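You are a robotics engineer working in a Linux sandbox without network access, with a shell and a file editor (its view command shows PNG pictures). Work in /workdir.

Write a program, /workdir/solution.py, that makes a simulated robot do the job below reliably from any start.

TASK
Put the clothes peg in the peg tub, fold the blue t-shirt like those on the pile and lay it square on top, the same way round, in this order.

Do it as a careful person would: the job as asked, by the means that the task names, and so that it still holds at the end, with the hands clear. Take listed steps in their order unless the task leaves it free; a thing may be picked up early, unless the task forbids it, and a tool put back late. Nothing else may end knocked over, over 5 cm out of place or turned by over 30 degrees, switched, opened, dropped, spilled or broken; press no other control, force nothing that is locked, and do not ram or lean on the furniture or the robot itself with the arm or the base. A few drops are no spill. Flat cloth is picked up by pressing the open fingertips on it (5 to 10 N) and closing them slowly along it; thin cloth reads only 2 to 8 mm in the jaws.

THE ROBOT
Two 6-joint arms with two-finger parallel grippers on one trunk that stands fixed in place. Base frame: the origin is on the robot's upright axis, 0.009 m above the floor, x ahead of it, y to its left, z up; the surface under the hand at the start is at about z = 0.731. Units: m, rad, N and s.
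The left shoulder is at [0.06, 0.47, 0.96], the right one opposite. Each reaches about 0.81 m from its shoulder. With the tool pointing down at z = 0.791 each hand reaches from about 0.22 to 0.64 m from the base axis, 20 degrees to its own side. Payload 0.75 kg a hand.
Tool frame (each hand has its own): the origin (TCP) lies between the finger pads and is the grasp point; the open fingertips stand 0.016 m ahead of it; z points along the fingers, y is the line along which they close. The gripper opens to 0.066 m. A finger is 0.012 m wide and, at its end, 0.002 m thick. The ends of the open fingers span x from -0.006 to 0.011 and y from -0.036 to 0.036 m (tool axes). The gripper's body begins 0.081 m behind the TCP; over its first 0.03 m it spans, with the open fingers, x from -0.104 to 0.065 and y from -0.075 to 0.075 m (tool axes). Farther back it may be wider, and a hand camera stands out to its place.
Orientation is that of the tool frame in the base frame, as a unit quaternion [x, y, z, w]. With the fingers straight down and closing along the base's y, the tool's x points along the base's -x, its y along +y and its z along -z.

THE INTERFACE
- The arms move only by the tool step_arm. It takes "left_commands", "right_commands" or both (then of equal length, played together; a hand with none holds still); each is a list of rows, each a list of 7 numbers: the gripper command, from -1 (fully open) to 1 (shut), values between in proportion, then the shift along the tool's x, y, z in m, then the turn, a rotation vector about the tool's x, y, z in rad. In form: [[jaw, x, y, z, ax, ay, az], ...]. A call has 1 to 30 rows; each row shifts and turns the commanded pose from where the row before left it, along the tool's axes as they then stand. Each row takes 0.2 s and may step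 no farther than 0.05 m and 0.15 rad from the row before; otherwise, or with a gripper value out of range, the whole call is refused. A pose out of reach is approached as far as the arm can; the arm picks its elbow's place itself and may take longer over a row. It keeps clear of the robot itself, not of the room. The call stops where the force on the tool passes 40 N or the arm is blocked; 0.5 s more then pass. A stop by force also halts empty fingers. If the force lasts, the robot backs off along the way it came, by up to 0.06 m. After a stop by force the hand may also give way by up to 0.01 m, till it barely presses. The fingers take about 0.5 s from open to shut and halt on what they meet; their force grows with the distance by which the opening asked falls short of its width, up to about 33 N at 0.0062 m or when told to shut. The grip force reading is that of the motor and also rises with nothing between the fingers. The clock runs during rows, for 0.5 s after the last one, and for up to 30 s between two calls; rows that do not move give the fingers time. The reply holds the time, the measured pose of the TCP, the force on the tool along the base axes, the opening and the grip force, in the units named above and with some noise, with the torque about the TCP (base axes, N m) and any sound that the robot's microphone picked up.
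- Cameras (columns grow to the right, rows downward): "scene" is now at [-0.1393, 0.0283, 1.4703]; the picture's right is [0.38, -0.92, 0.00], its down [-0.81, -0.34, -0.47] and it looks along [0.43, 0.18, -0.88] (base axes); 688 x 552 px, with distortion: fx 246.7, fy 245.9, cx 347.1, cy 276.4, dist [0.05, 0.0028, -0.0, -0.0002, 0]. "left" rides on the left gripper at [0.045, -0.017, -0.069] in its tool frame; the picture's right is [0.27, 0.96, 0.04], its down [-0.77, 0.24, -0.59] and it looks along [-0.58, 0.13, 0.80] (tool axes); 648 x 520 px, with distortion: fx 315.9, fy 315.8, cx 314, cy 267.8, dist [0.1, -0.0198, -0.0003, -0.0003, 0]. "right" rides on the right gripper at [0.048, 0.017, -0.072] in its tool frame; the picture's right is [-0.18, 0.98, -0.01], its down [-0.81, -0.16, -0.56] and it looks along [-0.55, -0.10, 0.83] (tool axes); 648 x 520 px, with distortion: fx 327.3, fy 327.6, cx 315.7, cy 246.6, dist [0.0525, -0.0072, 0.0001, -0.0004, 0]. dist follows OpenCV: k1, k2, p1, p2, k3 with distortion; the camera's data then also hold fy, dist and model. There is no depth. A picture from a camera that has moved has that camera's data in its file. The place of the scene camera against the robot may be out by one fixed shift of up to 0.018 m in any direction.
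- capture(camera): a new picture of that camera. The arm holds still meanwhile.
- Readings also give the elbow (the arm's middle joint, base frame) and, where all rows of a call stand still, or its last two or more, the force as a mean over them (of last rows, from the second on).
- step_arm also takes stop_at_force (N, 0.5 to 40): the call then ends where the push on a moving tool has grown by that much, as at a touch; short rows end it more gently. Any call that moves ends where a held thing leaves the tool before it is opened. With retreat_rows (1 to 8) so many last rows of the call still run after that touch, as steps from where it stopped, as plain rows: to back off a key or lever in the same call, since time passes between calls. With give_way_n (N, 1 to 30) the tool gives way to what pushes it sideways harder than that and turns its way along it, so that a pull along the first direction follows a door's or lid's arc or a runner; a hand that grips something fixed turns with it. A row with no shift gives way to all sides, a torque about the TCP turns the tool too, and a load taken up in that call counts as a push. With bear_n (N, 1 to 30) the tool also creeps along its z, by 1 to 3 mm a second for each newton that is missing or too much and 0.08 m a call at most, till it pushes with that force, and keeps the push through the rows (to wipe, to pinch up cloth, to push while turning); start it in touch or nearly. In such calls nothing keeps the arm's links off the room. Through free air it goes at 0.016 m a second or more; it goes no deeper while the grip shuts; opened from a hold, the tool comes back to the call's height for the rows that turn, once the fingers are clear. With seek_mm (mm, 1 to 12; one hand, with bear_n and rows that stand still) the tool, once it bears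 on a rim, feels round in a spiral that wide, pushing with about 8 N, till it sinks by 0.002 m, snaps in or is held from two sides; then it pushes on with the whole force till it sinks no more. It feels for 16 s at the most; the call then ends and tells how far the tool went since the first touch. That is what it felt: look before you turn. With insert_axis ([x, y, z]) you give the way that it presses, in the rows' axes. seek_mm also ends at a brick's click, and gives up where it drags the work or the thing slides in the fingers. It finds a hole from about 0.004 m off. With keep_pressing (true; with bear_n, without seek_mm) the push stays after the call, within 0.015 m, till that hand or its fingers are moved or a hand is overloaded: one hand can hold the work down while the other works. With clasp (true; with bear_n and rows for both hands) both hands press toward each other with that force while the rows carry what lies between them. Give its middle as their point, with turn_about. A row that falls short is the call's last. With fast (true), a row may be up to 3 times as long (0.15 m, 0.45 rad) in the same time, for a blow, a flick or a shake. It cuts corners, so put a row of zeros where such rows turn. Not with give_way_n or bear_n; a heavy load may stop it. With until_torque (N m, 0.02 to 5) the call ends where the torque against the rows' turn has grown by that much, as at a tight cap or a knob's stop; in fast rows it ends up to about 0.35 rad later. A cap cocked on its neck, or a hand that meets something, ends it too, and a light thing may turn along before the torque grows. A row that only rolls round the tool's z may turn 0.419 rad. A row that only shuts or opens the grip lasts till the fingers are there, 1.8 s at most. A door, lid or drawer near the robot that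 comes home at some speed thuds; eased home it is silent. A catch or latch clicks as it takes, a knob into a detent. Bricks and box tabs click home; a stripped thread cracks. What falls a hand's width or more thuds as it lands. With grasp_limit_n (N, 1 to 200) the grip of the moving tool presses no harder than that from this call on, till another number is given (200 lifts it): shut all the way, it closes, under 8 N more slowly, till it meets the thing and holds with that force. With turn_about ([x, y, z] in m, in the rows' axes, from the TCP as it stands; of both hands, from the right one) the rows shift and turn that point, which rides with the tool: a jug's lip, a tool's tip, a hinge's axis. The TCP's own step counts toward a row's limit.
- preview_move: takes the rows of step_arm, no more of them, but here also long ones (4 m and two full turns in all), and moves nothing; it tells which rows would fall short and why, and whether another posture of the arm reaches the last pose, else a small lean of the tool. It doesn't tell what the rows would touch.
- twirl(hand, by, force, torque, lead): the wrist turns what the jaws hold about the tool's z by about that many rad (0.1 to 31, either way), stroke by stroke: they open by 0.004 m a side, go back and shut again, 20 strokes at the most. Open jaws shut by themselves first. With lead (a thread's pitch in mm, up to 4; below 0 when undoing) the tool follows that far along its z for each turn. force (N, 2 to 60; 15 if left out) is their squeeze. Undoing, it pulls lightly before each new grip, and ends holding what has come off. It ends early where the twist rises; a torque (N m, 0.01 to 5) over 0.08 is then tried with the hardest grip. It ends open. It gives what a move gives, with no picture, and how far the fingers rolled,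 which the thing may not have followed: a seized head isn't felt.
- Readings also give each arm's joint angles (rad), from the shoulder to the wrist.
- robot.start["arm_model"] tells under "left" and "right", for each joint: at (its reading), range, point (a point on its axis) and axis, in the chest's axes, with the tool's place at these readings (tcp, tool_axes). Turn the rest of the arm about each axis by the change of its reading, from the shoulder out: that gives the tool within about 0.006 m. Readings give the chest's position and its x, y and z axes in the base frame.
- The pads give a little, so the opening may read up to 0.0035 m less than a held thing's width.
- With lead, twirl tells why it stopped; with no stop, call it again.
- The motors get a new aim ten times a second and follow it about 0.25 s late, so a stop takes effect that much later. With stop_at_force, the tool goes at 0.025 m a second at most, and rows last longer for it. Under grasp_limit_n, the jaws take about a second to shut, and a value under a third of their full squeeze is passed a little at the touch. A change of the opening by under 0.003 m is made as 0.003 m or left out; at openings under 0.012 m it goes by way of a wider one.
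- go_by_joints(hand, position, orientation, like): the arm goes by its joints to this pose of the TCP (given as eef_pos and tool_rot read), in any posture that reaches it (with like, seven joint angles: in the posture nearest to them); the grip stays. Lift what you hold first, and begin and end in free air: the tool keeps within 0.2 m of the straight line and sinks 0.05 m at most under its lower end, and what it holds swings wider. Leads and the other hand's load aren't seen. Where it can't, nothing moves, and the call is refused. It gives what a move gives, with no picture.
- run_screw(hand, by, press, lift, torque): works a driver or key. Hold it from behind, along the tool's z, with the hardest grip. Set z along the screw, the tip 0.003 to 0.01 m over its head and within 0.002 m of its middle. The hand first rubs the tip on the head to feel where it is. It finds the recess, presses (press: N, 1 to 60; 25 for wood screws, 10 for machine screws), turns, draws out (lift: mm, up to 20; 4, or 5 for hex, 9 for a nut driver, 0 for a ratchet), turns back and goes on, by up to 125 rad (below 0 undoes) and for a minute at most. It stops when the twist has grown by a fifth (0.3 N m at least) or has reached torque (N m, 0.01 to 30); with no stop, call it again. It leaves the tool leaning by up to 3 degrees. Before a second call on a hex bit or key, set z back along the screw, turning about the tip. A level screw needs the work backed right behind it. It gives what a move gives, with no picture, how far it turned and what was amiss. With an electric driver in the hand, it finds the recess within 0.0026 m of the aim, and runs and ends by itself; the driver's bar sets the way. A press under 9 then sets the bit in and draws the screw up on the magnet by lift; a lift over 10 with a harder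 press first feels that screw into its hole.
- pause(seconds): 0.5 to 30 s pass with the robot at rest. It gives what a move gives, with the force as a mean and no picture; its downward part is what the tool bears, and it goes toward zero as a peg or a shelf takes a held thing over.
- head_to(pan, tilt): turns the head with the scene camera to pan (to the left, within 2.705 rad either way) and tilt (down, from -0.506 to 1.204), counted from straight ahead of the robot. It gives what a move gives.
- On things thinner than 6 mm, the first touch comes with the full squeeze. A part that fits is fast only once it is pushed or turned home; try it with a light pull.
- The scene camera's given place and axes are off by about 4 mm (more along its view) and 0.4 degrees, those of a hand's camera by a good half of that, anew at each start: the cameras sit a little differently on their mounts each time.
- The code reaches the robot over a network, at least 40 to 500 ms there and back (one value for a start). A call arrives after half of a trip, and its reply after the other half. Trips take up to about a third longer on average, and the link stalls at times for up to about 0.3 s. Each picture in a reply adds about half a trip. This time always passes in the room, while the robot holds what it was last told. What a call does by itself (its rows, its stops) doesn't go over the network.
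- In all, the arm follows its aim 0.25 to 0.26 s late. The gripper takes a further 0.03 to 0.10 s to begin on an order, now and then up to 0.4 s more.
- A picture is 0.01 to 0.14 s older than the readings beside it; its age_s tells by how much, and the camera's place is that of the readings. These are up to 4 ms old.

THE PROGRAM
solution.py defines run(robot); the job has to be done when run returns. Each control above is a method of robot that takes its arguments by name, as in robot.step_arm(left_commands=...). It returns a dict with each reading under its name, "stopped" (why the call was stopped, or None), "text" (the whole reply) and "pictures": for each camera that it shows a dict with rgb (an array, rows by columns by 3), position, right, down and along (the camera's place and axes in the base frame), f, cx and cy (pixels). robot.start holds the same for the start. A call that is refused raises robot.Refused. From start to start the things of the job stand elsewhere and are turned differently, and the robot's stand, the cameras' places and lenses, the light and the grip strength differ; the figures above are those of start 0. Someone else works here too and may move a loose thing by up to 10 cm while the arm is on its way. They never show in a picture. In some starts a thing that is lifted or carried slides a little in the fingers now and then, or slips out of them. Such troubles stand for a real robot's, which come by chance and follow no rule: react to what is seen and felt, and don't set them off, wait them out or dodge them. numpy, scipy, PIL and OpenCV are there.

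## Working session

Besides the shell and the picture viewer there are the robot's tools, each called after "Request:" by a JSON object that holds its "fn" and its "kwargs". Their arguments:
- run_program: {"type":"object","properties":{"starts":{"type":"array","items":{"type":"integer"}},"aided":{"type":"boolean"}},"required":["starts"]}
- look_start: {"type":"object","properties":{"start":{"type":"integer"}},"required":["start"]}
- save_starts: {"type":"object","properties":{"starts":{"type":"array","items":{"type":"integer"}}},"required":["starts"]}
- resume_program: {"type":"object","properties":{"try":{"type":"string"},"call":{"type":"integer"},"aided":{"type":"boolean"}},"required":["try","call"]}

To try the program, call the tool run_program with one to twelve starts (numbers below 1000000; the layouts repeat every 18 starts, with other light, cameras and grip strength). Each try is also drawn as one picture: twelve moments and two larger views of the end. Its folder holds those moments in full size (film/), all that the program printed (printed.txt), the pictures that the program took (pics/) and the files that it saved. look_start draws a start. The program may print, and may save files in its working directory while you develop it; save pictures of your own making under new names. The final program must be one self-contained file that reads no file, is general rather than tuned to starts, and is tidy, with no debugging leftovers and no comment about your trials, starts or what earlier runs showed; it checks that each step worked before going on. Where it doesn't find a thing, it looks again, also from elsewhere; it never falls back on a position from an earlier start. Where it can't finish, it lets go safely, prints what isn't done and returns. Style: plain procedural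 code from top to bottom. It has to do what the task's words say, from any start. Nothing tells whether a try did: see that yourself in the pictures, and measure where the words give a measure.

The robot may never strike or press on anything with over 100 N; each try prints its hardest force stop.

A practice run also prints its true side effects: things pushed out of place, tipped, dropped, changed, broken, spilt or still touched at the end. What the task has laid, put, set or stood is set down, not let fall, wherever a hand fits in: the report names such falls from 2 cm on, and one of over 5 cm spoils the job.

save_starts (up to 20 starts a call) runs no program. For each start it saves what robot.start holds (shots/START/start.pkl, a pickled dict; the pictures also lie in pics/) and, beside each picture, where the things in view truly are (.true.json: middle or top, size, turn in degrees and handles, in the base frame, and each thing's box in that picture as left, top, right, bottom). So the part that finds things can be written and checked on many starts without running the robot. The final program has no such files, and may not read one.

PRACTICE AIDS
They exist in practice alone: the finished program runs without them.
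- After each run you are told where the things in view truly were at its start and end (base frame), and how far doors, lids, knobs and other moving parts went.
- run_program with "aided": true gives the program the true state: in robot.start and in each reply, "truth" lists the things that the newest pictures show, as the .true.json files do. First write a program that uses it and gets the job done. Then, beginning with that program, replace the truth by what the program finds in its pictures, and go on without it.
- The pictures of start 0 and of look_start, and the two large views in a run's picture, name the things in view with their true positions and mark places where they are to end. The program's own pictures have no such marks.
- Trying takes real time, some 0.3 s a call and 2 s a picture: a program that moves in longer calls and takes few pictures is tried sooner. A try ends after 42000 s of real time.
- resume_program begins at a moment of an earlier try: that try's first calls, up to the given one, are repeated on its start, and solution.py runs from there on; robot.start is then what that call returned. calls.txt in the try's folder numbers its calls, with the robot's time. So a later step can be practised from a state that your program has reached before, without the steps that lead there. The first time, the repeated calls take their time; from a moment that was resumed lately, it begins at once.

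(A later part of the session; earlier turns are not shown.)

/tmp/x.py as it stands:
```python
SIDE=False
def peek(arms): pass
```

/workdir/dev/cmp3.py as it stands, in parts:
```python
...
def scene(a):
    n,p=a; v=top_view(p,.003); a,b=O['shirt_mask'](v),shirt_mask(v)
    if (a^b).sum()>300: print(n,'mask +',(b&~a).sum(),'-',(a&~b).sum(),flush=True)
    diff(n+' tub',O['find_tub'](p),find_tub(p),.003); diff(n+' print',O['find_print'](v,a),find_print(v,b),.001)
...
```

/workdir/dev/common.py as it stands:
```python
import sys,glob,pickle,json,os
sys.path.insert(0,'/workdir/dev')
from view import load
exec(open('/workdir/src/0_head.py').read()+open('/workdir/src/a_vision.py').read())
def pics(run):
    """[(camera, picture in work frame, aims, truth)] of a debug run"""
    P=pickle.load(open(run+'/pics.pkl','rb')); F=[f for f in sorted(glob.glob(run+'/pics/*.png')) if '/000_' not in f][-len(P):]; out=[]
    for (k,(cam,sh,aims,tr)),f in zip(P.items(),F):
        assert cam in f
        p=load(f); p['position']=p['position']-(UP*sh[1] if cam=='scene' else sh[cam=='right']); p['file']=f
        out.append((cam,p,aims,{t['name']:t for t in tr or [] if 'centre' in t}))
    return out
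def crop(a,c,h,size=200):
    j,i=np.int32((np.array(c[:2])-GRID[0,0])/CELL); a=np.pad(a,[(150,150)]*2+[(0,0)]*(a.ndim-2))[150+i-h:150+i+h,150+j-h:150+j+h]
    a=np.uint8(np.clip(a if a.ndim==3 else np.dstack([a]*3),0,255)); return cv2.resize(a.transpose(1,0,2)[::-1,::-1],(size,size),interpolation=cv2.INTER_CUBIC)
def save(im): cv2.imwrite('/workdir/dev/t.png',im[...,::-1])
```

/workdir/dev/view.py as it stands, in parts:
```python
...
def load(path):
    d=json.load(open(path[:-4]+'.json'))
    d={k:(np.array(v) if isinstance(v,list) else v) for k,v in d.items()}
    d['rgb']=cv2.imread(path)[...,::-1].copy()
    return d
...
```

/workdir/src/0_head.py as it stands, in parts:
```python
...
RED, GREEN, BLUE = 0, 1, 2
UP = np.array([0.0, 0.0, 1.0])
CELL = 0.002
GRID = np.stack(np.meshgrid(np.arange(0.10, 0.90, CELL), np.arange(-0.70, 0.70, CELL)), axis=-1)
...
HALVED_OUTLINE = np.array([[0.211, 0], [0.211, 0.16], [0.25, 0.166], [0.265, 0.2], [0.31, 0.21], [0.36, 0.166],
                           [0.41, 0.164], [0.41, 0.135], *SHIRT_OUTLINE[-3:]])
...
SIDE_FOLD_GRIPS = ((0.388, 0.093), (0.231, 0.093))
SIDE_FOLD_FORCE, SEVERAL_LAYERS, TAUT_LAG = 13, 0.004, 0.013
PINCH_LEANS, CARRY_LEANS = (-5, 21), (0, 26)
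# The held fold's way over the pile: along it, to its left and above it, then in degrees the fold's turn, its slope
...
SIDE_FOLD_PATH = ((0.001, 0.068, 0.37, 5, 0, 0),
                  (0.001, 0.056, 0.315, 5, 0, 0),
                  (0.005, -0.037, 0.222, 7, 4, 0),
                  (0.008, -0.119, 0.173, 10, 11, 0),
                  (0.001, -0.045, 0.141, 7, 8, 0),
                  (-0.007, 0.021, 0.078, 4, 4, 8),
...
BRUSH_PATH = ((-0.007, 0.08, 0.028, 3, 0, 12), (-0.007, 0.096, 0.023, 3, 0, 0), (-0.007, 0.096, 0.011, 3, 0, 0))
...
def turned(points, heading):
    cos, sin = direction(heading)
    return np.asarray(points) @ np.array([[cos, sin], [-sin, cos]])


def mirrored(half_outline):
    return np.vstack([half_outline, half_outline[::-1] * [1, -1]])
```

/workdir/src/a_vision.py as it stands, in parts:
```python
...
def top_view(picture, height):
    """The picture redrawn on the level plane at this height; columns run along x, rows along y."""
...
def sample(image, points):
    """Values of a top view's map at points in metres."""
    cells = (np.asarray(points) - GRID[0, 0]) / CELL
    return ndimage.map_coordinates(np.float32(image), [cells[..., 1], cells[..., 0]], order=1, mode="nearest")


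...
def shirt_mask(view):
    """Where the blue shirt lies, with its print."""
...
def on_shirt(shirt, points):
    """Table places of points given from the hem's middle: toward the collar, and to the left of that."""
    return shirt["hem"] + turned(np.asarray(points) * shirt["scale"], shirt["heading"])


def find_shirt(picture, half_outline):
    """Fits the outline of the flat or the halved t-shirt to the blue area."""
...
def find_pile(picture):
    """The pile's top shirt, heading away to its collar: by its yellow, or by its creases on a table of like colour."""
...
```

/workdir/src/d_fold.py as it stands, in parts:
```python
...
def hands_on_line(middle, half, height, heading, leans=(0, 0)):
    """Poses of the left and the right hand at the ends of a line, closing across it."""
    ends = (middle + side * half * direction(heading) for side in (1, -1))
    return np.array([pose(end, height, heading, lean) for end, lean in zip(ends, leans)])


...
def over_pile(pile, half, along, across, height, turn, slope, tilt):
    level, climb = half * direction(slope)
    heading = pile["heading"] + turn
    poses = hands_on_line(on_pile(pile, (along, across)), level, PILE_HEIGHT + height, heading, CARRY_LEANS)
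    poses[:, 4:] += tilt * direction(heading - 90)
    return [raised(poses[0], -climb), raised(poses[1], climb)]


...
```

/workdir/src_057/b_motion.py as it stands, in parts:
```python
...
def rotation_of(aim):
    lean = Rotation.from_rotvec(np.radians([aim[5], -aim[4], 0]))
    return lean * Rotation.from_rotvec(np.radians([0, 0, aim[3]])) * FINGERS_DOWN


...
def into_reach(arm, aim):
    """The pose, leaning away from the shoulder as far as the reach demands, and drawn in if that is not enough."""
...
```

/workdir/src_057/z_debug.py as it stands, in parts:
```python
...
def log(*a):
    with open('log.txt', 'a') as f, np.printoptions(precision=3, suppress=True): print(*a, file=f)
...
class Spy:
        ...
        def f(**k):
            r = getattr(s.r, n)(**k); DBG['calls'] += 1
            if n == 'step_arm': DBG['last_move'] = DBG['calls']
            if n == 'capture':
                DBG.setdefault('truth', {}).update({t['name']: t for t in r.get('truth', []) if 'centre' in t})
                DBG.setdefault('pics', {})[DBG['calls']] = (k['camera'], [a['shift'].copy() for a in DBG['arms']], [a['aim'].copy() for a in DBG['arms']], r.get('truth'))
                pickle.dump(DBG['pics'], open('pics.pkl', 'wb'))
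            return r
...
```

View /workdir/dev/t.png

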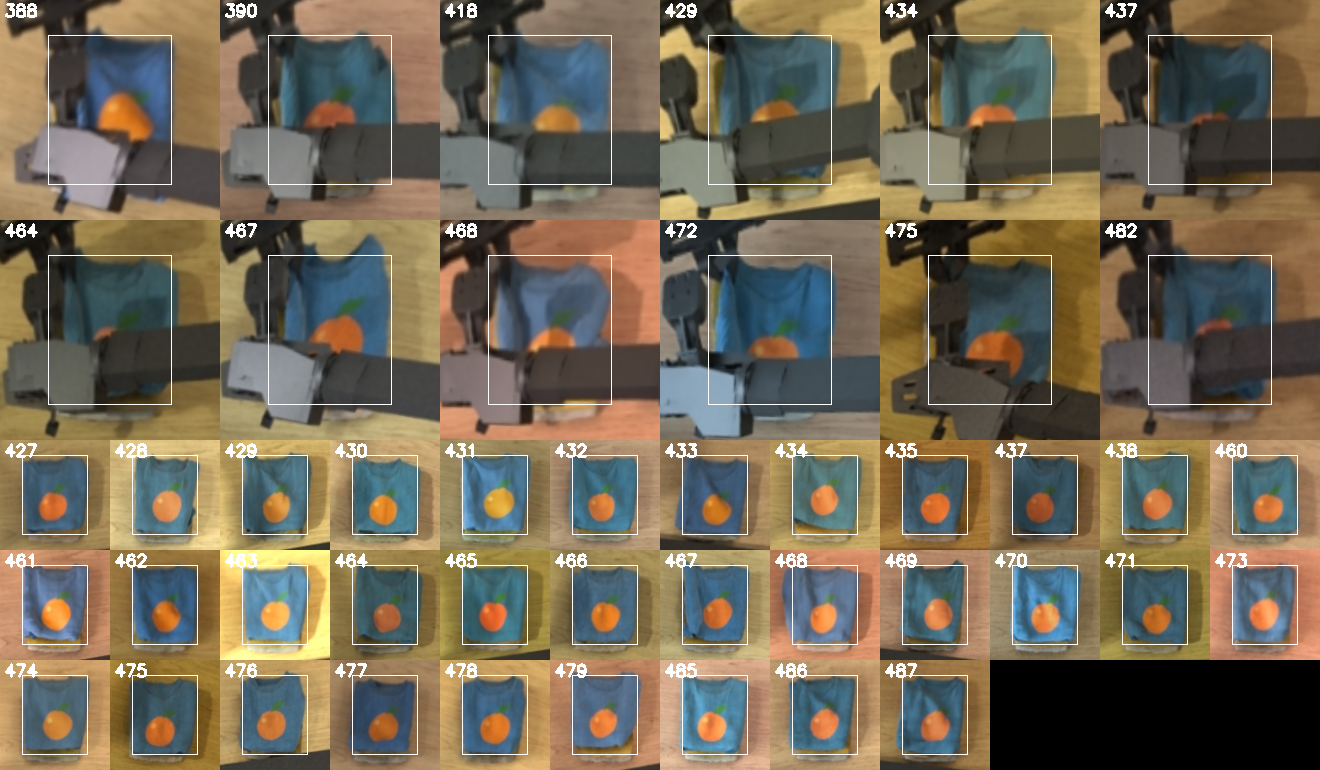

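```bash
cd /workdir && cat > dev/clr.py <<'EOF'
exec(open('/workdir/dev/common.py').read())
exec(''.join(l for f in ('b_motion','d_fold') for l in open(f'/workdir/src/{f}.py') if '#DBG' not in l))
def balls(arm,aim):
    aim=into_reach(arm,aim); R=rotation_of(aim)
    B=[(0,0,z,.012+.25*(.016-z)) for z in np.arange(.016,-.085,-.02)]+[(0,0,z,.04) for z in np.arange(-.1,-.23,-.02)]+[(-.095,0,-.125,.028),(-.06,0,-.125,.012),(.05,-.017*arm['sign'],-.078,.016)]
    B=np.array(B); return aim[:3]+R.apply(B[:,:3]-[0,0,.016]),B[:,3]
def gap(arms,aims):
    (a,ra),(b,rb)=[balls(x,y) for x,y in zip(arms,aims)]
    return 1000*(np.linalg.norm(a[:,None]-b,axis=-1)-ra[:,None]-rb).min()
D=[pickle.load(open(f,'rb')) for f in sorted(glob.glob('/workdir/runs/063*/laid.pkl'))]
for L in (26,22,19,16,12):
    CARRY_LEANS=(0,L)
    print(L,np.int32(np.min([[gap(arms,over_pile(pile,.0785+.008,*p)) for p in SIDE_FOLD_PATH+BRUSH_PATH] for _,arms,(h,pile) in D],axis=0)))
for L in ((-5,28),(-5,21)): print(L,gap(D[0][1],hands_on_line(np.array([.31,.17]),.0785,0,90,L)))
_,arms,(h,pile)=D[2]; CARRY_LEANS=(0,26)
for p in SIDE_FOLD_PATH: print([np.int32(into_reach(a,q)[4:]) for a,q in zip(arms,over_pile(pile,.086,*p))])
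EOF
python3 dev/clr.py; for n in 035 037 038 063; do echo -n "$n right grips: "; for r in runs/$n*; do grep -E "close +t[0-9]+ r" $r/log.txt | tail -1 | awk '{printf "%s ",$NF}'; done; echo; done; for n in 037 063; do echo $n; for r in runs/$n*; do grep -E "close +t[0-9]+ r" $r/log.txt | tail -1 | grep -o "e \[[^]]*\]" | tr '\n' ' '; done; echo; done
```

```text
26 [60 48 71 70 69 53 79 74 64 64]
22 [59 41 67 70 62 43 68 63 52 53]
19 [58 36 62 70 58 35 59 54 44 45]
16 [58 31 57 70 53 28 51 46 36 37]
12 [56 26 51 70 47 19 40 35 26 26]
(-5, 28) 78.01851023514499
(-5, 21) 60.08112041970641
[array([ 29, -34], dtype=int32), array([26,  4], dtype=int32)]
[array([ 25, -30], dtype=int32), array([25,  3], dtype=int32)]
[array([ 27, -38], dtype=int32), array([25,  4], dtype=int32)]
[array([ 36, -56], dtype=int32), array([25,  5], dtype=int32)]
[array([ 23, -33], dtype=int32), array([25,  4], dtype=int32)]
[array([ 11, -21], dtype=int32), array([26, -4], dtype=int32)]
[array([  2, -23], dtype=int32), array([ 28, -21], dtype=int32)]
035 right grips: 6.6 7.0 7.8 6.9 8.0 6.8 7.8 4.8 8.1 4.6 4.8 6.3 
037 right grips: 6.9 6.5 7.3 6.4 4.2 7.6 5.9 7.6 7.8 6.7 7.8 6.1 
038 right grips: 8.3 7.8 6.7 4.3 5.0 7.2 5.9 6.8 6.4 6.3 6.5 6.5 
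063 right grips: 6.0 6.9 7.8 6.2 6.6 6.6 6.0 6.8 7.4 6.7 4.7 6.1 
037
e [3, 4, 2] e [4, -1, -1] e [-1, 2, -1] e [1, -3, 0] e [2, 2, -2] e [0, 0, -3] e [0, 0, -4] e [4, 1, 1] e [-2, 0, 2] e [1, 3, 2] e [0, -2, -2] e [0, -1, -2] 
063
e [-3, 1, -2] e [-1, -3, -4] e [3, 4, 2] e [3, -2, -3] e [-1, -1, -2] e [6, 0, 0] e [-1, -4, -5] e [0, 0, -2] e [-1, 0, -3] e [3, 0, 0] e [-1, -2, -3] e [-2, 0, -1] 
```

```bash
cd /workdir && sed -i 's/PINCH_LEANS, CARRY_LEANS = (-5, 21), (0, 26)/PINCH_LEANS, CARRY_LEANS = (-5, 22), (0, 17)/' src/0_head.py && grep -n PINCH_LEANS src/0_head.py; echo "SIDE=False
STOP='laid'
def peek(arms): pass" > /tmp/x.py; python3 dev/b.py /tmp/x.py; tail -3 solution.py
```

```text
56:PINCH_LEANS, CARRY_LEANS = (-5, 22), (0, 17)
SIDE=False
STOP='laid'
def peek(arms): pass
```

Request:
{"fn": "run_program", "kwargs": {"starts": [482,437,429,472,467,468,434,418,388,390,479,428], "aided": true}}

```text
start 482: the program ran to its end; ended at 256 s after 173 calls; force stops 0; side effects: tee pile was pushed out of place; picture: runs/066_start482/film.png
truly, at the start (base frame, m): clothes peg middle [0.481, -0.272, 0.752], turned -9.0 degrees; peg tub top [0.555, 0.27, 0.747], turned -105.0 degrees; blue t-shirt middle [0.423, -0.048, 0.747], its own corners (two of the hem, then the upper outer ends) [[0.635, -0.234, 0.745], [0.67, 0.098, 0.745], [0.299, 0.167, 0.745], [0.28, -0.279, 0.746]], the middle of its top edge [0.228, -0.018, 0.745], 98% lying open; folded yellow t-shirt middle [0.315, -0.41, 0.775], turned -106.0 degrees; folded white t-shirt middle [0.313, -0.411, 0.753], turned -108.0 degrees; oil bottle middle [0.366, 0.331, 0.798], turned -41.0 degrees; shaker cap middle [0.289, 0.361, 0.753], turned -102.0 degrees
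truly, at the end (base frame, m): clothes peg middle [0.562, 0.275, 0.756], turned 171.0 degrees; peg tub top [0.556, 0.27, 0.747], turned -105.0 degrees; blue t-shirt middle [0.38, -0.105, 0.797], its own corners (two of the hem, then the upper outer ends) [[0.478, -0.086, 0.788], [0.451, -0.145, 0.794], [0.446, -0.093, 0.786], [0.398, -0.141, 0.8]], the middle of its top edge [0.495, -0.111, 0.786], 28% lying open; vinegar bottle middle [0.528, 0.374, 0.798], turned -111.0 degrees; red cap middle [0.576, 0.422, 0.754], turned -44.0 degrees; peg tub middle [0.556, 0.27, 0.763], turned -105.0 degrees

start 437: the program ran to its end; ended at 288 s after 185 calls; force stops 0; side effects: tee pile was pushed out of place; picture: runs/066_start437/film.png
truly, at the start (base frame, m): clothes peg middle [0.441, -0.191, 0.742], turned -42.0 degrees; peg tub top [0.654, 0.258, 0.737], turned -93.0 degrees; blue t-shirt middle [0.434, 0.04, 0.737], its own corners (two of the hem, then the upper outer ends) [[0.646, -0.152, 0.735], [0.675, 0.18, 0.736], [0.337, 0.294, 0.736], [0.269, -0.148, 0.735]], the middle of its top edge [0.285, 0.085, 0.745], 95% lying open; vinegar bottle middle [0.472, 0.387, 0.786], turned -61.0 degrees; oil bottle middle [0.375, 0.422, 0.786], turned -102.0 degrees; shaker cap middle [0.262, 0.411, 0.743], turned -105.0 degrees; folded yellow t-shirt middle [0.377, -0.36, 0.765], turned -99.0 degrees; folded white t-shirt middle [0.375, -0.361, 0.744], turned -101.0 degrees; peg tub middle [0.654, 0.258, 0.752], turned -93.0 degrees; shaker cap middle [0.267, 0.51, 0.743], turned -81.0 degrees; red cap middle [0.557, 0.5, 0.744], turned -35.0 degrees
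truly, at the end (base frame, m): clothes peg middle [0.657, 0.262, 0.746], turned 178.0 degrees; peg tub top [0.656, 0.258, 0.737], turned -94.0 degrees; blue t-shirt middle [0.4, -0.086, 0.787], its own corners (two of the hem, then the upper outer ends) [[0.494, -0.07, 0.777], [0.488, -0.109, 0.777], [0.448, -0.047, 0.777], [0.427, -0.133, 0.79]], the middle of its top edge [0.513, -0.086, 0.778], 29% lying open; peg tub middle [0.656, 0.258, 0.752], turned -94.0 degrees

start 429: the program ran to its end; ended at 290 s after 182 calls; force stops 0; side effects: tee pile was pushed out of place; picture: runs/066_start429/film.png
truly, at the start (base frame, m): clothes peg middle [0.478, -0.207, 0.741], turned -40.0 degrees; peg tub top [0.655, 0.264, 0.737], turned -119.0 degrees; blue t-shirt middle [0.417, 0.033, 0.737], its own corners (two of the hem, then the upper outer ends) [[0.633, -0.156, 0.735], [0.662, 0.176, 0.736], [0.323, 0.289, 0.735], [0.266, -0.108, 0.759]], the middle of its top edge [0.216, 0.044, 0.735], 100% lying open; folded yellow t-shirt middle [0.344, -0.365, 0.765], turned -91.0 degrees; folded white t-shirt middle [0.345, -0.361, 0.743], turned -94.0 degrees; oil bottle middle [0.345, 0.395, 0.789], turned -69.0 degrees
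truly, at the end (base frame, m): clothes peg middle [0.659, 0.265, 0.745], turned 150.0 degrees; peg tub top [0.655, 0.264, 0.737], turned -119.0 degrees; blue t-shirt middle [0.364, -0.103, 0.787], its own corners (two of the hem, then the upper outer ends) [[0.454, -0.068, 0.779], [0.429, -0.123, 0.78], [0.446, -0.084, 0.778], [0.376, -0.132, 0.786]], the middle of its top edge [0.484, -0.116, 0.767], 31% lying open

start 472: the program ran to its end; ended at 233 s after 157 calls; force stops 0; side effects: tee pile was pushed out of place; picture: runs/066_start472/film.png
truly, at the start (base frame, m): clothes peg middle [0.592, -0.2, 0.746], turned -7.0 degrees; peg tub top [0.566, 0.3, 0.742], turned -87.0 degrees; blue t-shirt middle [0.417, 0.041, 0.741], its own corners (two of the hem, then the upper outer ends) [[0.644, -0.13, 0.74], [0.652, 0.202, 0.741], [0.308, 0.265, 0.746], [0.295, -0.207, 0.741]], the middle of its top edge [0.215, 0.048, 0.74], 100% lying open; folded yellow t-shirt middle [0.379, -0.334, 0.77], turned -100.0 degrees; folded white t-shirt middle [0.378, -0.336, 0.748], turned -103.0 degrees; shaker cap middle [0.25, 0.414, 0.747], turned -47.0 degrees; vinegar bottle middle [0.375, 0.447, 0.788], turned -32.0 degrees; oil bottle middle [0.304, 0.463, 0.788], turned -53.0 degrees; peg tub middle [0.566, 0.3, 0.758], turned -87.0 degrees
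truly, at the end (base frame, m): clothes peg middle [0.563, 0.294, 0.75], turned 178.0 degrees; peg tub top [0.566, 0.3, 0.742], turned -87.0 degrees; blue t-shirt middle [0.379, -0.095, 0.791], its own corners (two of the hem, then the upper outer ends) [[0.472, -0.063, 0.782], [0.442, -0.096, 0.783], [0.431, -0.064, 0.782], [0.393, -0.125, 0.789]], the middle of its top edge [0.498, -0.094, 0.782], 30% lying open; peg tub middle [0.566, 0.3, 0.758], turned -87.0 degrees; cruet leaflet middle [0.743, 0.674, 0.872], turned -91.0 degrees

start 467: the program ran to its end; ended at 274 s after 163 calls; force stops 0; side effects: tee pile was pushed out of place; picture: runs/066_start467/film.png
truly, at the start (base frame, m): clothes peg middle [0.574, -0.192, 0.755], turned 0.0 degrees; peg tub top [0.531, 0.345, 0.751], turned -101.0 degrees; blue t-shirt middle [0.429, 0.012, 0.75], its own corners (two of the hem, then the upper outer ends) [[0.668, -0.144, 0.748], [0.533, 0.052, 0.758], [0.312, 0.266, 0.749], [0.324, -0.239, 0.749]], the middle of its top edge [0.23, 0.011, 0.748], 98% lying open; oil bottle middle [0.334, 0.398, 0.799], turned -66.0 degrees; folded yellow t-shirt middle [0.441, -0.367, 0.778], turned -84.0 degrees; folded white t-shirt middle [0.441, -0.362, 0.757], turned -87.0 degrees; shaker cap middle [0.244, 0.394, 0.756], turned -78.0 degrees; vinegar bottle middle [0.422, 0.408, 0.799], turned -111.0 degrees; peg tub middle [0.531, 0.345, 0.767], turned -101.0 degrees; shaker cap middle [0.228, 0.489, 0.756], turned -98.0 degrees
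truly, at the end (base frame, m): clothes peg middle [0.532, 0.348, 0.759], turned 174.0 degrees; peg tub top [0.535, 0.345, 0.751], turned -101.0 degrees; red cap middle [0.541, 0.479, 0.757], turned -115.0 degrees; peg tub middle [0.535, 0.345, 0.767], turned -101.0 degrees; cruet leaflet middle [0.728, 0.663, 0.875], turned -89.0 degrees

start 468: the program ran to its end; ended at 249 s after 151 calls; force stops 0; side effects: tee pile was pushed out of place; picture: runs/066_start468/film.png
truly, at the start (base frame, m): clothes peg middle [0.473, -0.148, 0.739], turned -20.0 degrees; peg tub top [0.525, 0.372, 0.735], turned -113.0 degrees; blue t-shirt middle [0.422, 0.097, 0.734], its own corners (two of the hem, then the upper outer ends) [[0.66, -0.057, 0.733], [0.641, 0.274, 0.733], [0.289, 0.337, 0.733], [0.39, -0.059, 0.757]], the middle of its top edge [0.221, 0.079, 0.733], 100% lying open; peg tub middle [0.525, 0.372, 0.752], turned -113.0 degrees; vinegar bottle middle [0.403, 0.491, 0.787], turned -99.0 degrees; oil bottle middle [0.29, 0.473, 0.787], turned -74.0 degrees; folded yellow t-shirt middle [0.413, -0.313, 0.762], turned -79.0 degrees; folded white t-shirt middle [0.412, -0.306, 0.741], turned -82.0 degrees; shaker cap middle [0.227, 0.518, 0.741], turned -61.0 degrees; red cap middle [0.48, 0.6, 0.742], turned -106.0 degrees; cruet stand middle [0.343, 0.656, 0.806], turned -89.0 degrees
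truly, at the end (base frame, m): clothes peg middle [0.521, 0.375, 0.744], turned 160.0 degrees; peg tub top [0.525, 0.372, 0.735], turned -113.0 degrees; blue t-shirt middle [0.383, -0.083, 0.784], its own corners (two of the hem, then the upper outer ends) [[0.477, -0.055, 0.774], [0.46, -0.11, 0.776], [0.437, -0.065, 0.774], [0.43, -0.096, 0.778]], the middle of its top edge [0.499, -0.073, 0.774], 32% lying open; peg tub middle [0.525, 0.372, 0.752], turned -113.0 degrees; cruet leaflet middle [0.678, 0.754, 0.86], turned -85.0 degrees

start 434: the program ran to its end; ended at 270 s after 150 calls; force stops 0; side effects: tee pile was pushed out of place; picture: runs/066_start434/film.png
truly, at the start (base frame, m): clothes peg middle [0.546, -0.133, 0.743], turned 3.0 degrees; peg tub top [0.541, 0.366, 0.739], turned -102.0 degrees; blue t-shirt middle [0.438, 0.065, 0.737], its own corners (two of the hem, then the upper outer ends) [[0.673, -0.096, 0.737], [0.666, 0.236, 0.737], [0.318, 0.315, 0.738], [0.328, -0.189, 0.738]], the middle of its top edge [0.235, 0.061, 0.737], 100% lying open; oil bottle middle [0.385, 0.476, 0.79], turned -104.0 degrees; folded yellow t-shirt middle [0.37, -0.349, 0.766], turned -97.0 degrees; peg tub middle [0.541, 0.366, 0.754], turned -102.0 degrees; vinegar bottle middle [0.465, 0.481, 0.79], turned -73.0 degrees; folded white t-shirt middle [0.368, -0.352, 0.745], turned -100.0 degrees; shaker cap middle [0.246, 0.43, 0.745], turned -131.0 degrees; red cap middle [0.538, 0.557, 0.746], turned -97.0 degrees
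truly, at the end (base frame, m): clothes peg middle [0.533, 0.365, 0.747], turned 172.0 degrees; peg tub top [0.542, 0.365, 0.739], turned -102.0 degrees; blue t-shirt middle [0.38, -0.097, 0.791], its own corners (two of the hem, then the upper outer ends) [[0.461, -0.083, 0.784], [0.441, -0.079, 0.786], [0.413, -0.078, 0.777], [0.422, -0.143, 0.791]], the middle of its top edge [0.5, -0.1, 0.776], 28% lying open; vinegar bottle middle [0.465, 0.481, 0.79], turned -73.0 degrees; red cap middle [0.538, 0.557, 0.746], turned -97.0 degrees; peg tub middle [0.542, 0.365, 0.754], turned -102.0 degrees

start 418: the program ran to its end; ended at 248 s after 181 calls; force stops 0; side effects: tee pile was pushed out of place; picture: runs/066_start418/film.png
truly, at the start (base frame, m): clothes peg middle [0.592, -0.2, 0.746], turned -7.0 degrees; peg tub top [0.566, 0.3, 0.742], turned -87.0 degrees; blue t-shirt middle [0.417, 0.041, 0.741], its own corners (two of the hem, then the upper outer ends) [[0.644, -0.13, 0.74], [0.652, 0.202, 0.741], [0.308, 0.265, 0.746], [0.295, -0.207, 0.741]], the middle of its top edge [0.215, 0.048, 0.74], 100% lying open; shaker cap middle [0.25, 0.414, 0.747], turned -47.0 degrees; vinegar bottle middle [0.375, 0.447, 0.788], turned -32.0 degrees; peg tub middle [0.566, 0.3, 0.758], turned -87.0 degrees; oil bottle middle [0.304, 0.463, 0.788], turned -53.0 degrees; folded yellow t-shirt middle [0.379, -0.334, 0.77], turned -100.0 degrees; folded white t-shirt middle [0.378, -0.336, 0.748], turned -103.0 degrees
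truly, at the end (base frame, m): clothes peg middle [0.561, 0.293, 0.75], turned -179.0 degrees; peg tub top [0.566, 0.3, 0.742], turned -87.0 degrees; blue t-shirt middle [0.396, -0.09, 0.793], its own corners (two of the hem, then the upper outer ends) [[0.489, -0.057, 0.782], [0.488, -0.112, 0.781], [0.456, -0.055, 0.781], [0.4, -0.127, 0.805]], the middle of its top edge [0.508, -0.077, 0.782], 28% lying open; red cap middle [0.542, 0.523, 0.748], turned -49.0 degrees; peg tub middle [0.566, 0.3, 0.758], turned -87.0 degrees; cruet leaflet middle [0.743, 0.674, 0.872], turned -91.0 degrees

start 388: the program ran to its end; ended at 239 s after 160 calls; force stops 0; side effects: tee pile was pushed out of place; picture: runs/066_start388/film.png
truly, at the start (base frame, m): clothes peg middle [0.481, -0.145, 0.749], turned -36.0 degrees; peg tub top [0.57, 0.334, 0.745], turned -81.0 degrees; blue t-shirt middle [0.435, 0.069, 0.744], its own corners (two of the hem, then the upper outer ends) [[0.66, -0.109, 0.743], [0.671, 0.224, 0.743], [0.327, 0.32, 0.743], [0.313, -0.063, 0.762]], the middle of its top edge [0.233, 0.069, 0.743], 100% lying open; oil bottle middle [0.34, 0.419, 0.797], turned -100.0 degrees; folded yellow t-shirt middle [0.45, -0.346, 0.772], turned -89.0 degrees; folded white t-shirt middle [0.448, -0.342, 0.751], turned -92.0 degrees; shaker cap middle [0.254, 0.444, 0.751], turned -135.0 degrees; peg tub middle [0.57, 0.334, 0.761], turned -81.0 degrees; vinegar bottle middle [0.465, 0.495, 0.797], turned -93.0 degrees
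truly, at the end (base frame, m): clothes peg middle [0.567, 0.335, 0.753], turned -170.0 degrees; peg tub top [0.57, 0.334, 0.745], turned -81.0 degrees; blue t-shirt middle [0.407, -0.085, 0.794], its own corners (two of the hem, then the upper outer ends) [[0.492, -0.037, 0.784], [0.479, -0.092, 0.786], [0.431, -0.049, 0.783], [0.467, -0.116, 0.792]], the middle of its top edge [0.522, -0.049, 0.784], 30% lying open; vinegar bottle middle [0.465, 0.495, 0.797], turned -93.0 degrees; red cap middle [0.541, 0.61, 0.752], turned -121.0 degrees; peg tub middle [0.57, 0.334, 0.761], turned -81.0 degrees

start 390: the program ran to its end; ended at 238 s after 144 calls; force stops 0; side effects: tee pile was pushed out of place; picture: runs/066_start390/film.png
truly, at the start (base frame, m): clothes peg middle [0.462, -0.138, 0.746], turned 12.0 degrees; peg tub top [0.472, 0.372, 0.742], turned -57.0 degrees; blue t-shirt middle [0.41, 0.064, 0.74], its own corners (two of the hem, then the upper outer ends) [[0.65, -0.091, 0.74], [0.634, 0.242, 0.74], [0.284, 0.311, 0.741], [0.308, -0.193, 0.741]], the middle of its top edge [0.208, 0.055, 0.74], 100% lying open; peg tub middle [0.472, 0.372, 0.759], turned -57.0 degrees; oil bottle middle [0.323, 0.46, 0.788], turned -103.0 degrees; vinegar bottle middle [0.427, 0.47, 0.788], turned -69.0 degrees; folded yellow t-shirt middle [0.421, -0.323, 0.769], turned -84.0 degrees; folded white t-shirt middle [0.421, -0.318, 0.748], turned -87.0 degrees
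truly, at the end (base frame, m): clothes peg middle [0.473, 0.378, 0.75], turned -144.0 degrees; peg tub top [0.474, 0.372, 0.742], turned -58.0 degrees; blue t-shirt middle [0.385, -0.085, 0.792], its own corners (two of the hem, then the upper outer ends) [[0.462, -0.072, 0.784], [0.466, -0.104, 0.784], [0.443, -0.055, 0.781], [0.424, -0.132, 0.789]], the middle of its top edge [0.501, -0.047, 0.781], 30% lying open; vinegar bottle middle [0.427, 0.47, 0.788], turned -69.0 degrees; oil bottle middle [0.323, 0.46, 0.788], turned -103.0 degrees; cruet stand middle [0.321, 0.615, 0.805], turned -97.0 degrees; red cap middle [0.464, 0.592, 0.748], turned -126.0 degrees; peg tub middle [0.474, 0.372, 0.759], turned -58.0 degrees; green cap middle [0.468, 0.702, 0.748], turned -85.0 degrees; cruet leaflet middle [0.69, 0.718, 0.863], turned -87.0 degrees

start 479: the program ran to its end; ended at 298 s after 167 calls; force stops 0; side effects: tee pile was pushed out of place; picture: runs/066_start479/film.png
truly, at the start (base frame, m): clothes peg middle [0.557, -0.247, 0.756], turned -19.0 degrees; peg tub top [0.514, 0.291, 0.752], turned -111.0 degrees; blue t-shirt middle [0.417, -0.033, 0.751], its own corners (two of the hem, then the upper outer ends) [[0.638, -0.214, 0.75], [0.568, -0.014, 0.775], [0.324, 0.23, 0.751], [0.287, -0.273, 0.75]], the middle of its top edge [0.218, -0.015, 0.75], 99% lying open; folded yellow t-shirt middle [0.383, -0.418, 0.779], turned -74.0 degrees; folded white t-shirt middle [0.381, -0.414, 0.758], turned -76.0 degrees; oil bottle middle [0.366, 0.344, 0.804], turned -129.0 degrees; shaker cap middle [0.251, 0.384, 0.758], turned -48.0 degrees; vinegar bottle middle [0.442, 0.38, 0.804], turned -94.0 degrees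; peg tub middle [0.514, 0.291, 0.769], turned -111.0 degrees
truly, at the end (base frame, m): clothes peg middle [0.526, 0.295, 0.76], turned 159.0 degrees; peg tub top [0.519, 0.29, 0.752], turned -111.0 degrees; blue t-shirt middle [0.371, -0.101, 0.803], its own corners (two of the hem, then the upper outer ends) [[0.465, -0.083, 0.791], [0.456, -0.146, 0.791], [0.438, -0.099, 0.791], [0.382, -0.134, 0.802]], the middle of its top edge [0.478, -0.119, 0.787], 30% lying open; cruet stand middle [0.436, 0.523, 0.823], turned -106.0 degrees; vinegar bottle middle [0.442, 0.38, 0.804], turned -94.0 degrees; red cap middle [0.514, 0.405, 0.759], turned -51.0 degrees; peg tub middle [0.519, 0.29, 0.769], turned -111.0 degrees

start 428: the program ran to its end; ended at 323 s after 166 calls; force stops 0; side effects: tee pile was pushed out of place; picture: runs/066_start428/film.png
truly, at the start (base frame, m): clothes peg middle [0.481, -0.272, 0.752], turned -9.0 degrees; peg tub top [0.555, 0.27, 0.747], turned -105.0 degrees; blue t-shirt middle [0.423, -0.048, 0.747], its own corners (two of the hem, then the upper outer ends) [[0.635, -0.234, 0.745], [0.67, 0.098, 0.745], [0.299, 0.167, 0.745], [0.28, -0.279, 0.746]], the middle of its top edge [0.228, -0.018, 0.745], 98% lying open; oil bottle middle [0.366, 0.331, 0.798], turned -41.0 degrees; shaker cap middle [0.289, 0.361, 0.753], turned -102.0 degrees; peg tub middle [0.555, 0.27, 0.763], turned -105.0 degrees; vinegar bottle middle [0.528, 0.374, 0.798], turned -111.0 degrees; folded yellow t-shirt middle [0.315, -0.41, 0.775], turned -106.0 degrees; folded white t-shirt middle [0.313, -0.411, 0.753], turned -108.0 degrees; shaker cap middle [0.314, 0.466, 0.753], turned -110.0 degrees; red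 cap middle [0.576, 0.422, 0.754], turned -44.0 degrees
truly, at the end (base frame, m): clothes peg middle [0.561, 0.276, 0.756], turned 170.0 degrees; peg tub top [0.555, 0.271, 0.747], turned -105.0 degrees; blue t-shirt middle [0.38, -0.094, 0.797], its own corners (two of the hem, then the upper outer ends) [[0.474, -0.072, 0.787], [0.467, -0.11, 0.786], [0.437, -0.057, 0.786], [0.391, -0.137, 0.795]], the middle of its top edge [0.494, -0.087, 0.786], 29% lying open; vinegar bottle middle [0.528, 0.374, 0.798], turned -111.0 degrees; red cap middle [0.576, 0.422, 0.754], turned -44.0 degrees; green cap middle [0.598, 0.514, 0.754], turned -111.0 degrees; peg tub middle [0.555, 0.271, 0.763], turned -105.0 degrees
```

```bash
cd /workdir && cat > dev/cl.sh <<'EOF'
for r in runs/$1*; do echo "${r: -3} $(grep close $r/log.txt | awk '{printf "%s:%s ", $4=="l"||$4=="r"?$4:$5, $NF}') $(grep shortfall $r/log.txt) $(grep -E '!|FAIL|CRASH' $r/log.txt | grep -v ' ! *t[ 0-9]' | cut -c1-90 | head -3 | tr '\n' '|')"; done
EOF
python3 dev/m.py 066; bash dev/cl.sh 066
```

```text
388 R [ -88  -96 -102] L [93 94 94] N [-125 -116 -104] F [104  99 111] pr [-38   8] fill 88 top 37 neck [108, -8] 
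390 R [-80 -89 -95] L [ 99 102 105] N [-107 -111 -114] F [109 114 115] pr [-34  15] fill 87 top 39 neck [112, 26] 
418 R [-95 -88 -99] L [97 95 92] N [ -98 -102 -102] F [109 100 112] pr [-34  -5] fill 92 top 45 neck [109, 6] 
428 R [-94 -97 -95] L [90 92 90] N [ -96  -98 -104] F [117 108 119] pr [-28  -8] fill 93 top 29 neck [114, 8] 
429 R [ -87  -98 -107] L [102  95  92] N [-107 -109 -106] F [116 107 117] pr [-22 -12] fill 90 top 34 neck [121, 4] 
434 R [-82 -86 -91] L [93 91 91] N [-113 -108 -103] F [115 106 115] pr [-27  -1] fill 93 top 37 neck [117, -4] 
437 R [-78 -92 -98] L [88 90 90] N [ -98 -100 -100] F [114 112 110] pr [-21  -3] fill 94 top 36 neck [113, -1] 
467 R [ -77  -93 -104] L [96 94 92] N [-97 -97 -95] F [114 103 113] pr [-27  -2] fill 91 top 35 neck [115, 1] 
468 R [-78 -90 -97] L [111 118 124] N [-112 -116 -112] F [102 106 106] pr [-34  17] fill 90 top 36 neck [107, 17] 
472 R [ -88  -96 -102] L [107  99  93] N [-125 -114 -109] F [103  94 105] pr [-45  -2] fill 92 top 33 neck [103, -4] 
479 R [ -80  -95 -107] L [94 95 96] N [-92 -96 -98] F [123 122 118] pr [-5 -6] fill 91 top 37 neck [117, 0] 
482 R [ -91 -101 -107] L [82 84 84] N [-109 -107 -106] F [109 114 112] pr [-26 -13] fill 94 top 34 neck [112, -5] 
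mean [ -85  -93 -100   96   96   95 -106 -106 -105  111  107  113  -28   -1
   91   36] 
sd   [ 6  4  5  8  8 10 11  7  5  6  7  4  9  9  2  4]
388 l:3.2 r:3.2 l:6.5 r:7.3  shortfall 8 
390 l:7.8 r:8.0 l:7.1 r:6.5  shortfall -1 
418 l:6.1 r:6.4 l:5.8 r:7.5  shortfall 4 
428 l:7.0 r:3.3 l:7.8 r:7.0  shortfall -3 
429 l:4.3 r:7.3 l:7.0 r:6.5  shortfall -11 
434 l:3.2 r:3.6 l:6.3 r:6.1  shortfall -3 
437 l:7.9 r:6.3 l:6.6 r:4.6  shortfall -3 
467 l:8.8 r:7.2 l:7.3 r:6.6  shortfall -4 
468 l:7.0 r:3.4 l:6.7 r:6.8  shortfall 6 
472 l:7.8 r:3.4 l:7.2 r:7.0  shortfall 9 
479 l:4.4 r:6.4 l:6.8 r:6.4  shortfall -7 
482 l:3.2 r:3.9 l:6.9 r:6.2  shortfall -4 
```

View /workdir/dev/t.png

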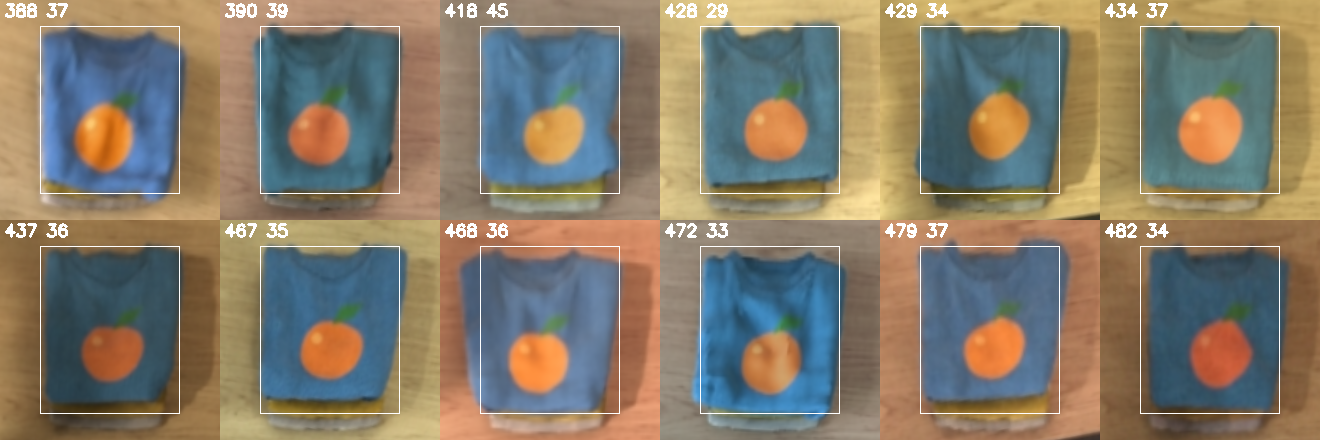

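```bash
cd /workdir; cat dev/hv.py dev/pl.py; grep -E "TRUE|halved|shirt" runs/066_start468/log.txt | cut -c1-200
```

```text
"""hv.py PREFIX.. : flat and halved shirt of each run, by layout (env L = layouts)"""
exec(open('/workdir/dev/common.py').read())
S=int(os.environ.get('S',130)); ims=[]; L=eval(os.environ.get('L','range(18)'))
for run in sorted(sum([glob.glob('/workdir/runs/'+a+'*') for a in sys.argv[1:]],[]),key=lambda r:(int(r.split('start')[-1])%18,r)):
    n=int(run.split('start')[-1])
    if n%18 not in L: continue
    F=sorted(glob.glob(run+'/pics/*scene.png'))[1:]; V=[top_view(load(f),.742) for f in F]; M=[shirt_mask(v) for v in V]
    A=[0 if m is None else m.sum()*CELL**2 for m in M]; K=[i for i,a in enumerate(A) if .062<a<.09]
    if not K: continue
    k=K[len(K)//2]; im=crop(V[k],(.37,GRID[M[k]].mean(0)[1]),115,int(S*1.5))[:,S//4:S//4+S].copy()
    if 'FLAT' in os.environ: im=np.vstack([crop(V[0],GRID[M[0]].mean(0),145,S),im])
    cv2.putText(im,'%d/%d'%(n,n%18),(2,12),0,.45,(255,255,255),1); ims.append(im)
C=int(os.environ.get('C',12)); ims+=[0*ims[0]]*(-len(ims)%C); save(np.vstack([np.hstack(ims[i:i+C]) for i in range(0,len(ims),C)]))
exec(open('/workdir/dev/common.py').read())
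if not os.path.exists('/tmp/halved.pkl'):
    D=[]
    for run in sorted(sum([glob.glob('/workdir/runs/'+a+'*') for a in '032 033 035 037 039 041 042 051'.split()],[])):
        P=[load(f) for f in sorted(glob.glob(run+'/pics/*scene.png'))[1:]]
        for p in P: p['position']=p['position']-UP*.738
        A=[(lambda m:0 if m is None else m.sum()*CELL**2)(shirt_mask(top_view(p,.003))) for p in P]; K=[i for i,a in enumerate(A) if .062<a<.09]
        if K: p=P[K[len(K)//2]]; D.append((run[-12:].replace('_start',':'),p,find_shirt(p,HALVED_OUTLINE)))
    pickle.dump(D,open('/tmp/halved.pkl','wb'))
R=[]
for n,p,s in pickle.load(open('/tmp/halved.pkl','rb')):
    v=top_view(p,.003); shade=cv2.GaussianBlur(np.log(v[...,BLUE]),(0,0),1); g=cv2.morphologyEx(shade,cv2.MORPH_GRADIENT,np.ones((7,7)))
    pts=np.stack(np.meshgrid(np.arange(.33,.40,.004),np.arange(.07,.125,.004)),-1)
    a=sample(g,on_shirt(s,pts)); R.append((a.mean(),np.percentile(a,90),sample(shade,on_shirt(s,pts)).std(),s['match'],n,int(n[-3:])%18))
R.sort(reverse=True)
for r in R[:10]: print(np.round(r[:4],2),*r[4:])
print(len(R),np.median([r[:4] for r in R],0).round(2))
shirt [0.218 0.088] 182.94 0.98 0.74 (0.205, array([0.4  , 0.044])) [array([0.004, 0.008, 0.731]), array([0.002, 0.004, 0.735])]
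halved [0.403 0.241] 91.1 0.98 0.62 ({'match': 0.9548439383506775, 'middle': array([ 0.38 , -0.092]), 'heading': 2, 'scale': (1, 1)},) [array([0.004, 0.008, 0.731]), array([0.002, 0.004, 0.735])]
TRUE loose [[95, -99], [86, 124], [-108, 99], [-111, -68]] neck [107, 19] own [[85, 36], [67, -18], [45, 27], [37, -3]] top 47
TRUE laid [[93, -101], [86, 123], [-108, 98], [-113, -67]] neck [107, 17] own [[85, 36], [66, -18], [45, 27], [37, -3]] top 36
```

```bash
cd /workdir && cat > dev/hv2.py <<'EOF'
"""hv2.py RUN.. : flat, halved (with fitted outline and grips) and laid shirt"""
exec(open('/workdir/dev/common.py').read())
S=int(os.environ.get('S',260)); ims=[]
for run in sum([sorted(glob.glob('/workdir/runs/'+a)) for a in sys.argv[1:]],[]):
    P=[load(f) for f in sorted(glob.glob(run+'/pics/*scene.png'))[1:-1]]
    for p in P: p['position']=p['position']-UP*.738
    A=[(lambda m:0 if m is None else m.sum()*CELL**2)(shirt_mask(top_view(p,.003))) for p in P]
    k=max(i for i,a in enumerate(A) if a>.064); s=find_shirt(P[k],HALVED_OUTLINE); v=top_view(P[k],.003)
    al=np.linspace(.47,.19,S); ac=np.linspace(-.24,.24,int(S*.48/.28)); pts=on_shirt(s,np.stack(np.meshgrid(al,ac),-1))
    im=np.uint8(np.clip(np.dstack([sample(v[...,c],pts) for c in range(3)]),0,255)); f=lambda q:np.int32(np.c_[(.47-np.array(q)[:,0]),np.array(q)[:,1]+.24]*S/.28)
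    cv2.polylines(im,[f(mirrored(HALVED_OUTLINE))],True,(255,255,255),1)
    for q in f(SIDE_FOLD_GRIPS): cv2.circle(im,tuple(map(int,q)),3,(255,0,0),-1)
    shade=cv2.GaussianBlur(np.log(v[...,BLUE]),(0,0),1); g=cv2.morphologyEx(shade,cv2.MORPH_GRADIENT,np.ones((7,7)))
    sc=np.percentile(sample(g,on_shirt(s,np.stack(np.meshgrid(np.arange(.33,.40,.002),np.arange(.07,.124,.002)),-1))),90)
    cv2.putText(im,run[-12:].replace('_start',':')+' %.2f'%sc,(2,14),0,.5,(255,255,255),2)
    e=top_view(P[k+2],.058); ims.append(np.vstack([crop(top_view(P[0],.003),GRID[shirt_mask(top_view(P[0],.003))].mean(0),145,S),im,crop(e,GRID[shirt_mask(e)].mean(0),80,S)]))
save(np.hstack(ims))
EOF
ls -d runs/0{3[2-9],4,5,6}*_start* | awk -F start '$2%18==0' | tr '\n' ' '; S=210 python3 dev/hv2.py 042_start468 066_start468 063_start468 057_start486 039_start432 037_start414
```

```text
runs/032_start378 runs/034_start396 runs/035_start396 runs/036_start414 runs/039_start432 runs/042_start468 runs/043_start468 runs/045_start468 runs/047_start468 runs/051_start468 runs/055_start468 runs/057_start486 runs/063_start468 runs/066_start468 
```

View /workdir/dev/t.png

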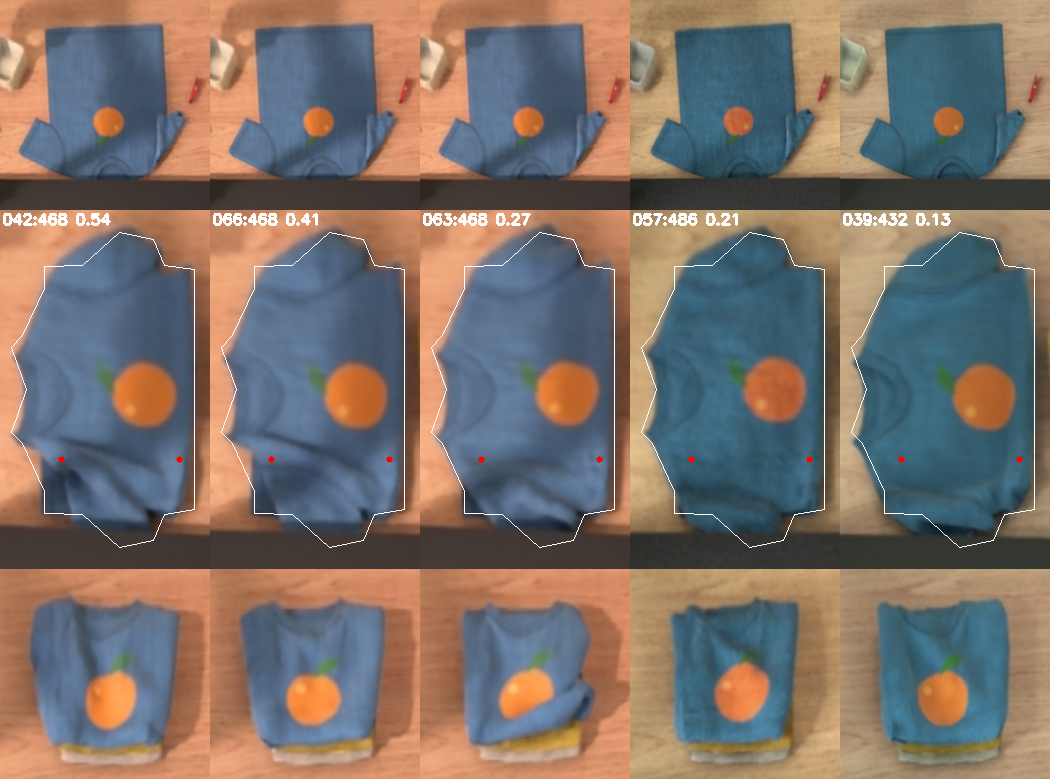

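```bash
cd /workdir && cat > dev/pl2.py <<'EOF'
exec(open('/workdir/dev/common.py').read())
from multiprocessing import Pool
def one(run):
    try:
        P=[load(f) for f in sorted(glob.glob(run+'/pics/*scene.png'))[1:]]
        P=[p for p in P if p['along'][2]<-.5]
        for p in P: p['position']=p['position']-UP*.738
        A=[(lambda m:0 if m is None else m.sum()*CELL**2)(shirt_mask(top_view(p,.003))) for p in P]; K=[i for i,a in enumerate(A) if .062<a<.09]
        p=P[K[0]]; pile=find_pile(P[K[-1]]); e=P[K[-1]+3] if os.path.exists(run+'/log.txt') else P[K[-1]+2]
        return run[-12:].replace('_start',':'),p,find_shirt(p,HALVED_OUTLINE),pile,e
    except Exception as x: return None
if not os.path.exists('/tmp/halved2.pkl'):
    with Pool(6) as pool: D=[d for d in pool.map(one,sorted(sum([glob.glob('/workdir/runs/'+a+'*') for a in '033 035 036 037 038 039 041 042 057 063 066'.split()],[]))) if d]
    pickle.dump(D,open('/tmp/halved2.pkl','wb'))
R=[]
for n,p,s,pile,e in pickle.load(open('/tmp/halved2.pkl','rb')):
    v=top_view(p,.003); shade=cv2.GaussianBlur(np.log(v[...,BLUE]),(0,0),1); g=cv2.morphologyEx(shade,cv2.MORPH_GRADIENT,np.ones((7,7)))
    pts=np.stack(np.meshgrid(np.arange(.33,.40,.002),np.arange(.07,.124,.002)),-1)
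    a=np.percentile(sample(g,on_shirt(s,pts)),90); ev=top_view(e,.058); m=shirt_mask(ev); q=turned(GRID[m]-pile['middle'],-pile['heading'])*1000 if pile else np.zeros((2,2))
    al=np.linspace(.47,.19,110); ac=np.linspace(-.04,.24,110); pp=on_shirt(s,np.stack(np.meshgrid(al,ac),-1)); im=np.uint8(np.clip(np.dstack([sample(v[...,c],pp) for c in range(3)]),0,255))
    cv2.putText(im,'%s %.2f'%(n[4:],a),(2,12),0,.45,(255,255,255),1)
    R.append((a,n,int(n[-3:])%18,round(q[:,1].max()),round(np.ptp(q[:,1])),np.vstack([im,crop(ev,GRID[m].mean(0),75,110)])))
R.sort(key=lambda r:-r[0])
for r in R[:14]: print('%.2f'%r[0],*r[1:5])
print(len(R),np.percentile([r[0] for r in R],[50,75,90]).round(2),[('%.2f'%r[0],*r[1:5]) for r in R[14:] if r[3]>116])
save(np.vstack([np.hstack([r[5] for r in R[i:i+12]]) for i in (0,12)]))
EOF
OMP_NUM_THREADS=1 timeout 560 python3 dev/pl2.py
```

```text
0.65 033:388 10 131 231
0.54 042:468 0 127 229
0.39 066:468 0 124 221
0.35 037:419 5 104 199
0.34 066:388 10 95 198
0.33 035:404 8 101 196
0.32 035:396 0 104 200
0.30 033:387 9 91 192
0.30 063:388 10 90 190
0.29 038:423 9 98 201
0.29 035:394 16 93 187
0.29 041:437 5 96 190
0.28 063:468 0 102 199
0.28 037:417 3 97 194
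125 [0.19 0.22 0.28] [('0.20', '039:433', 1, 117, 216)]
```

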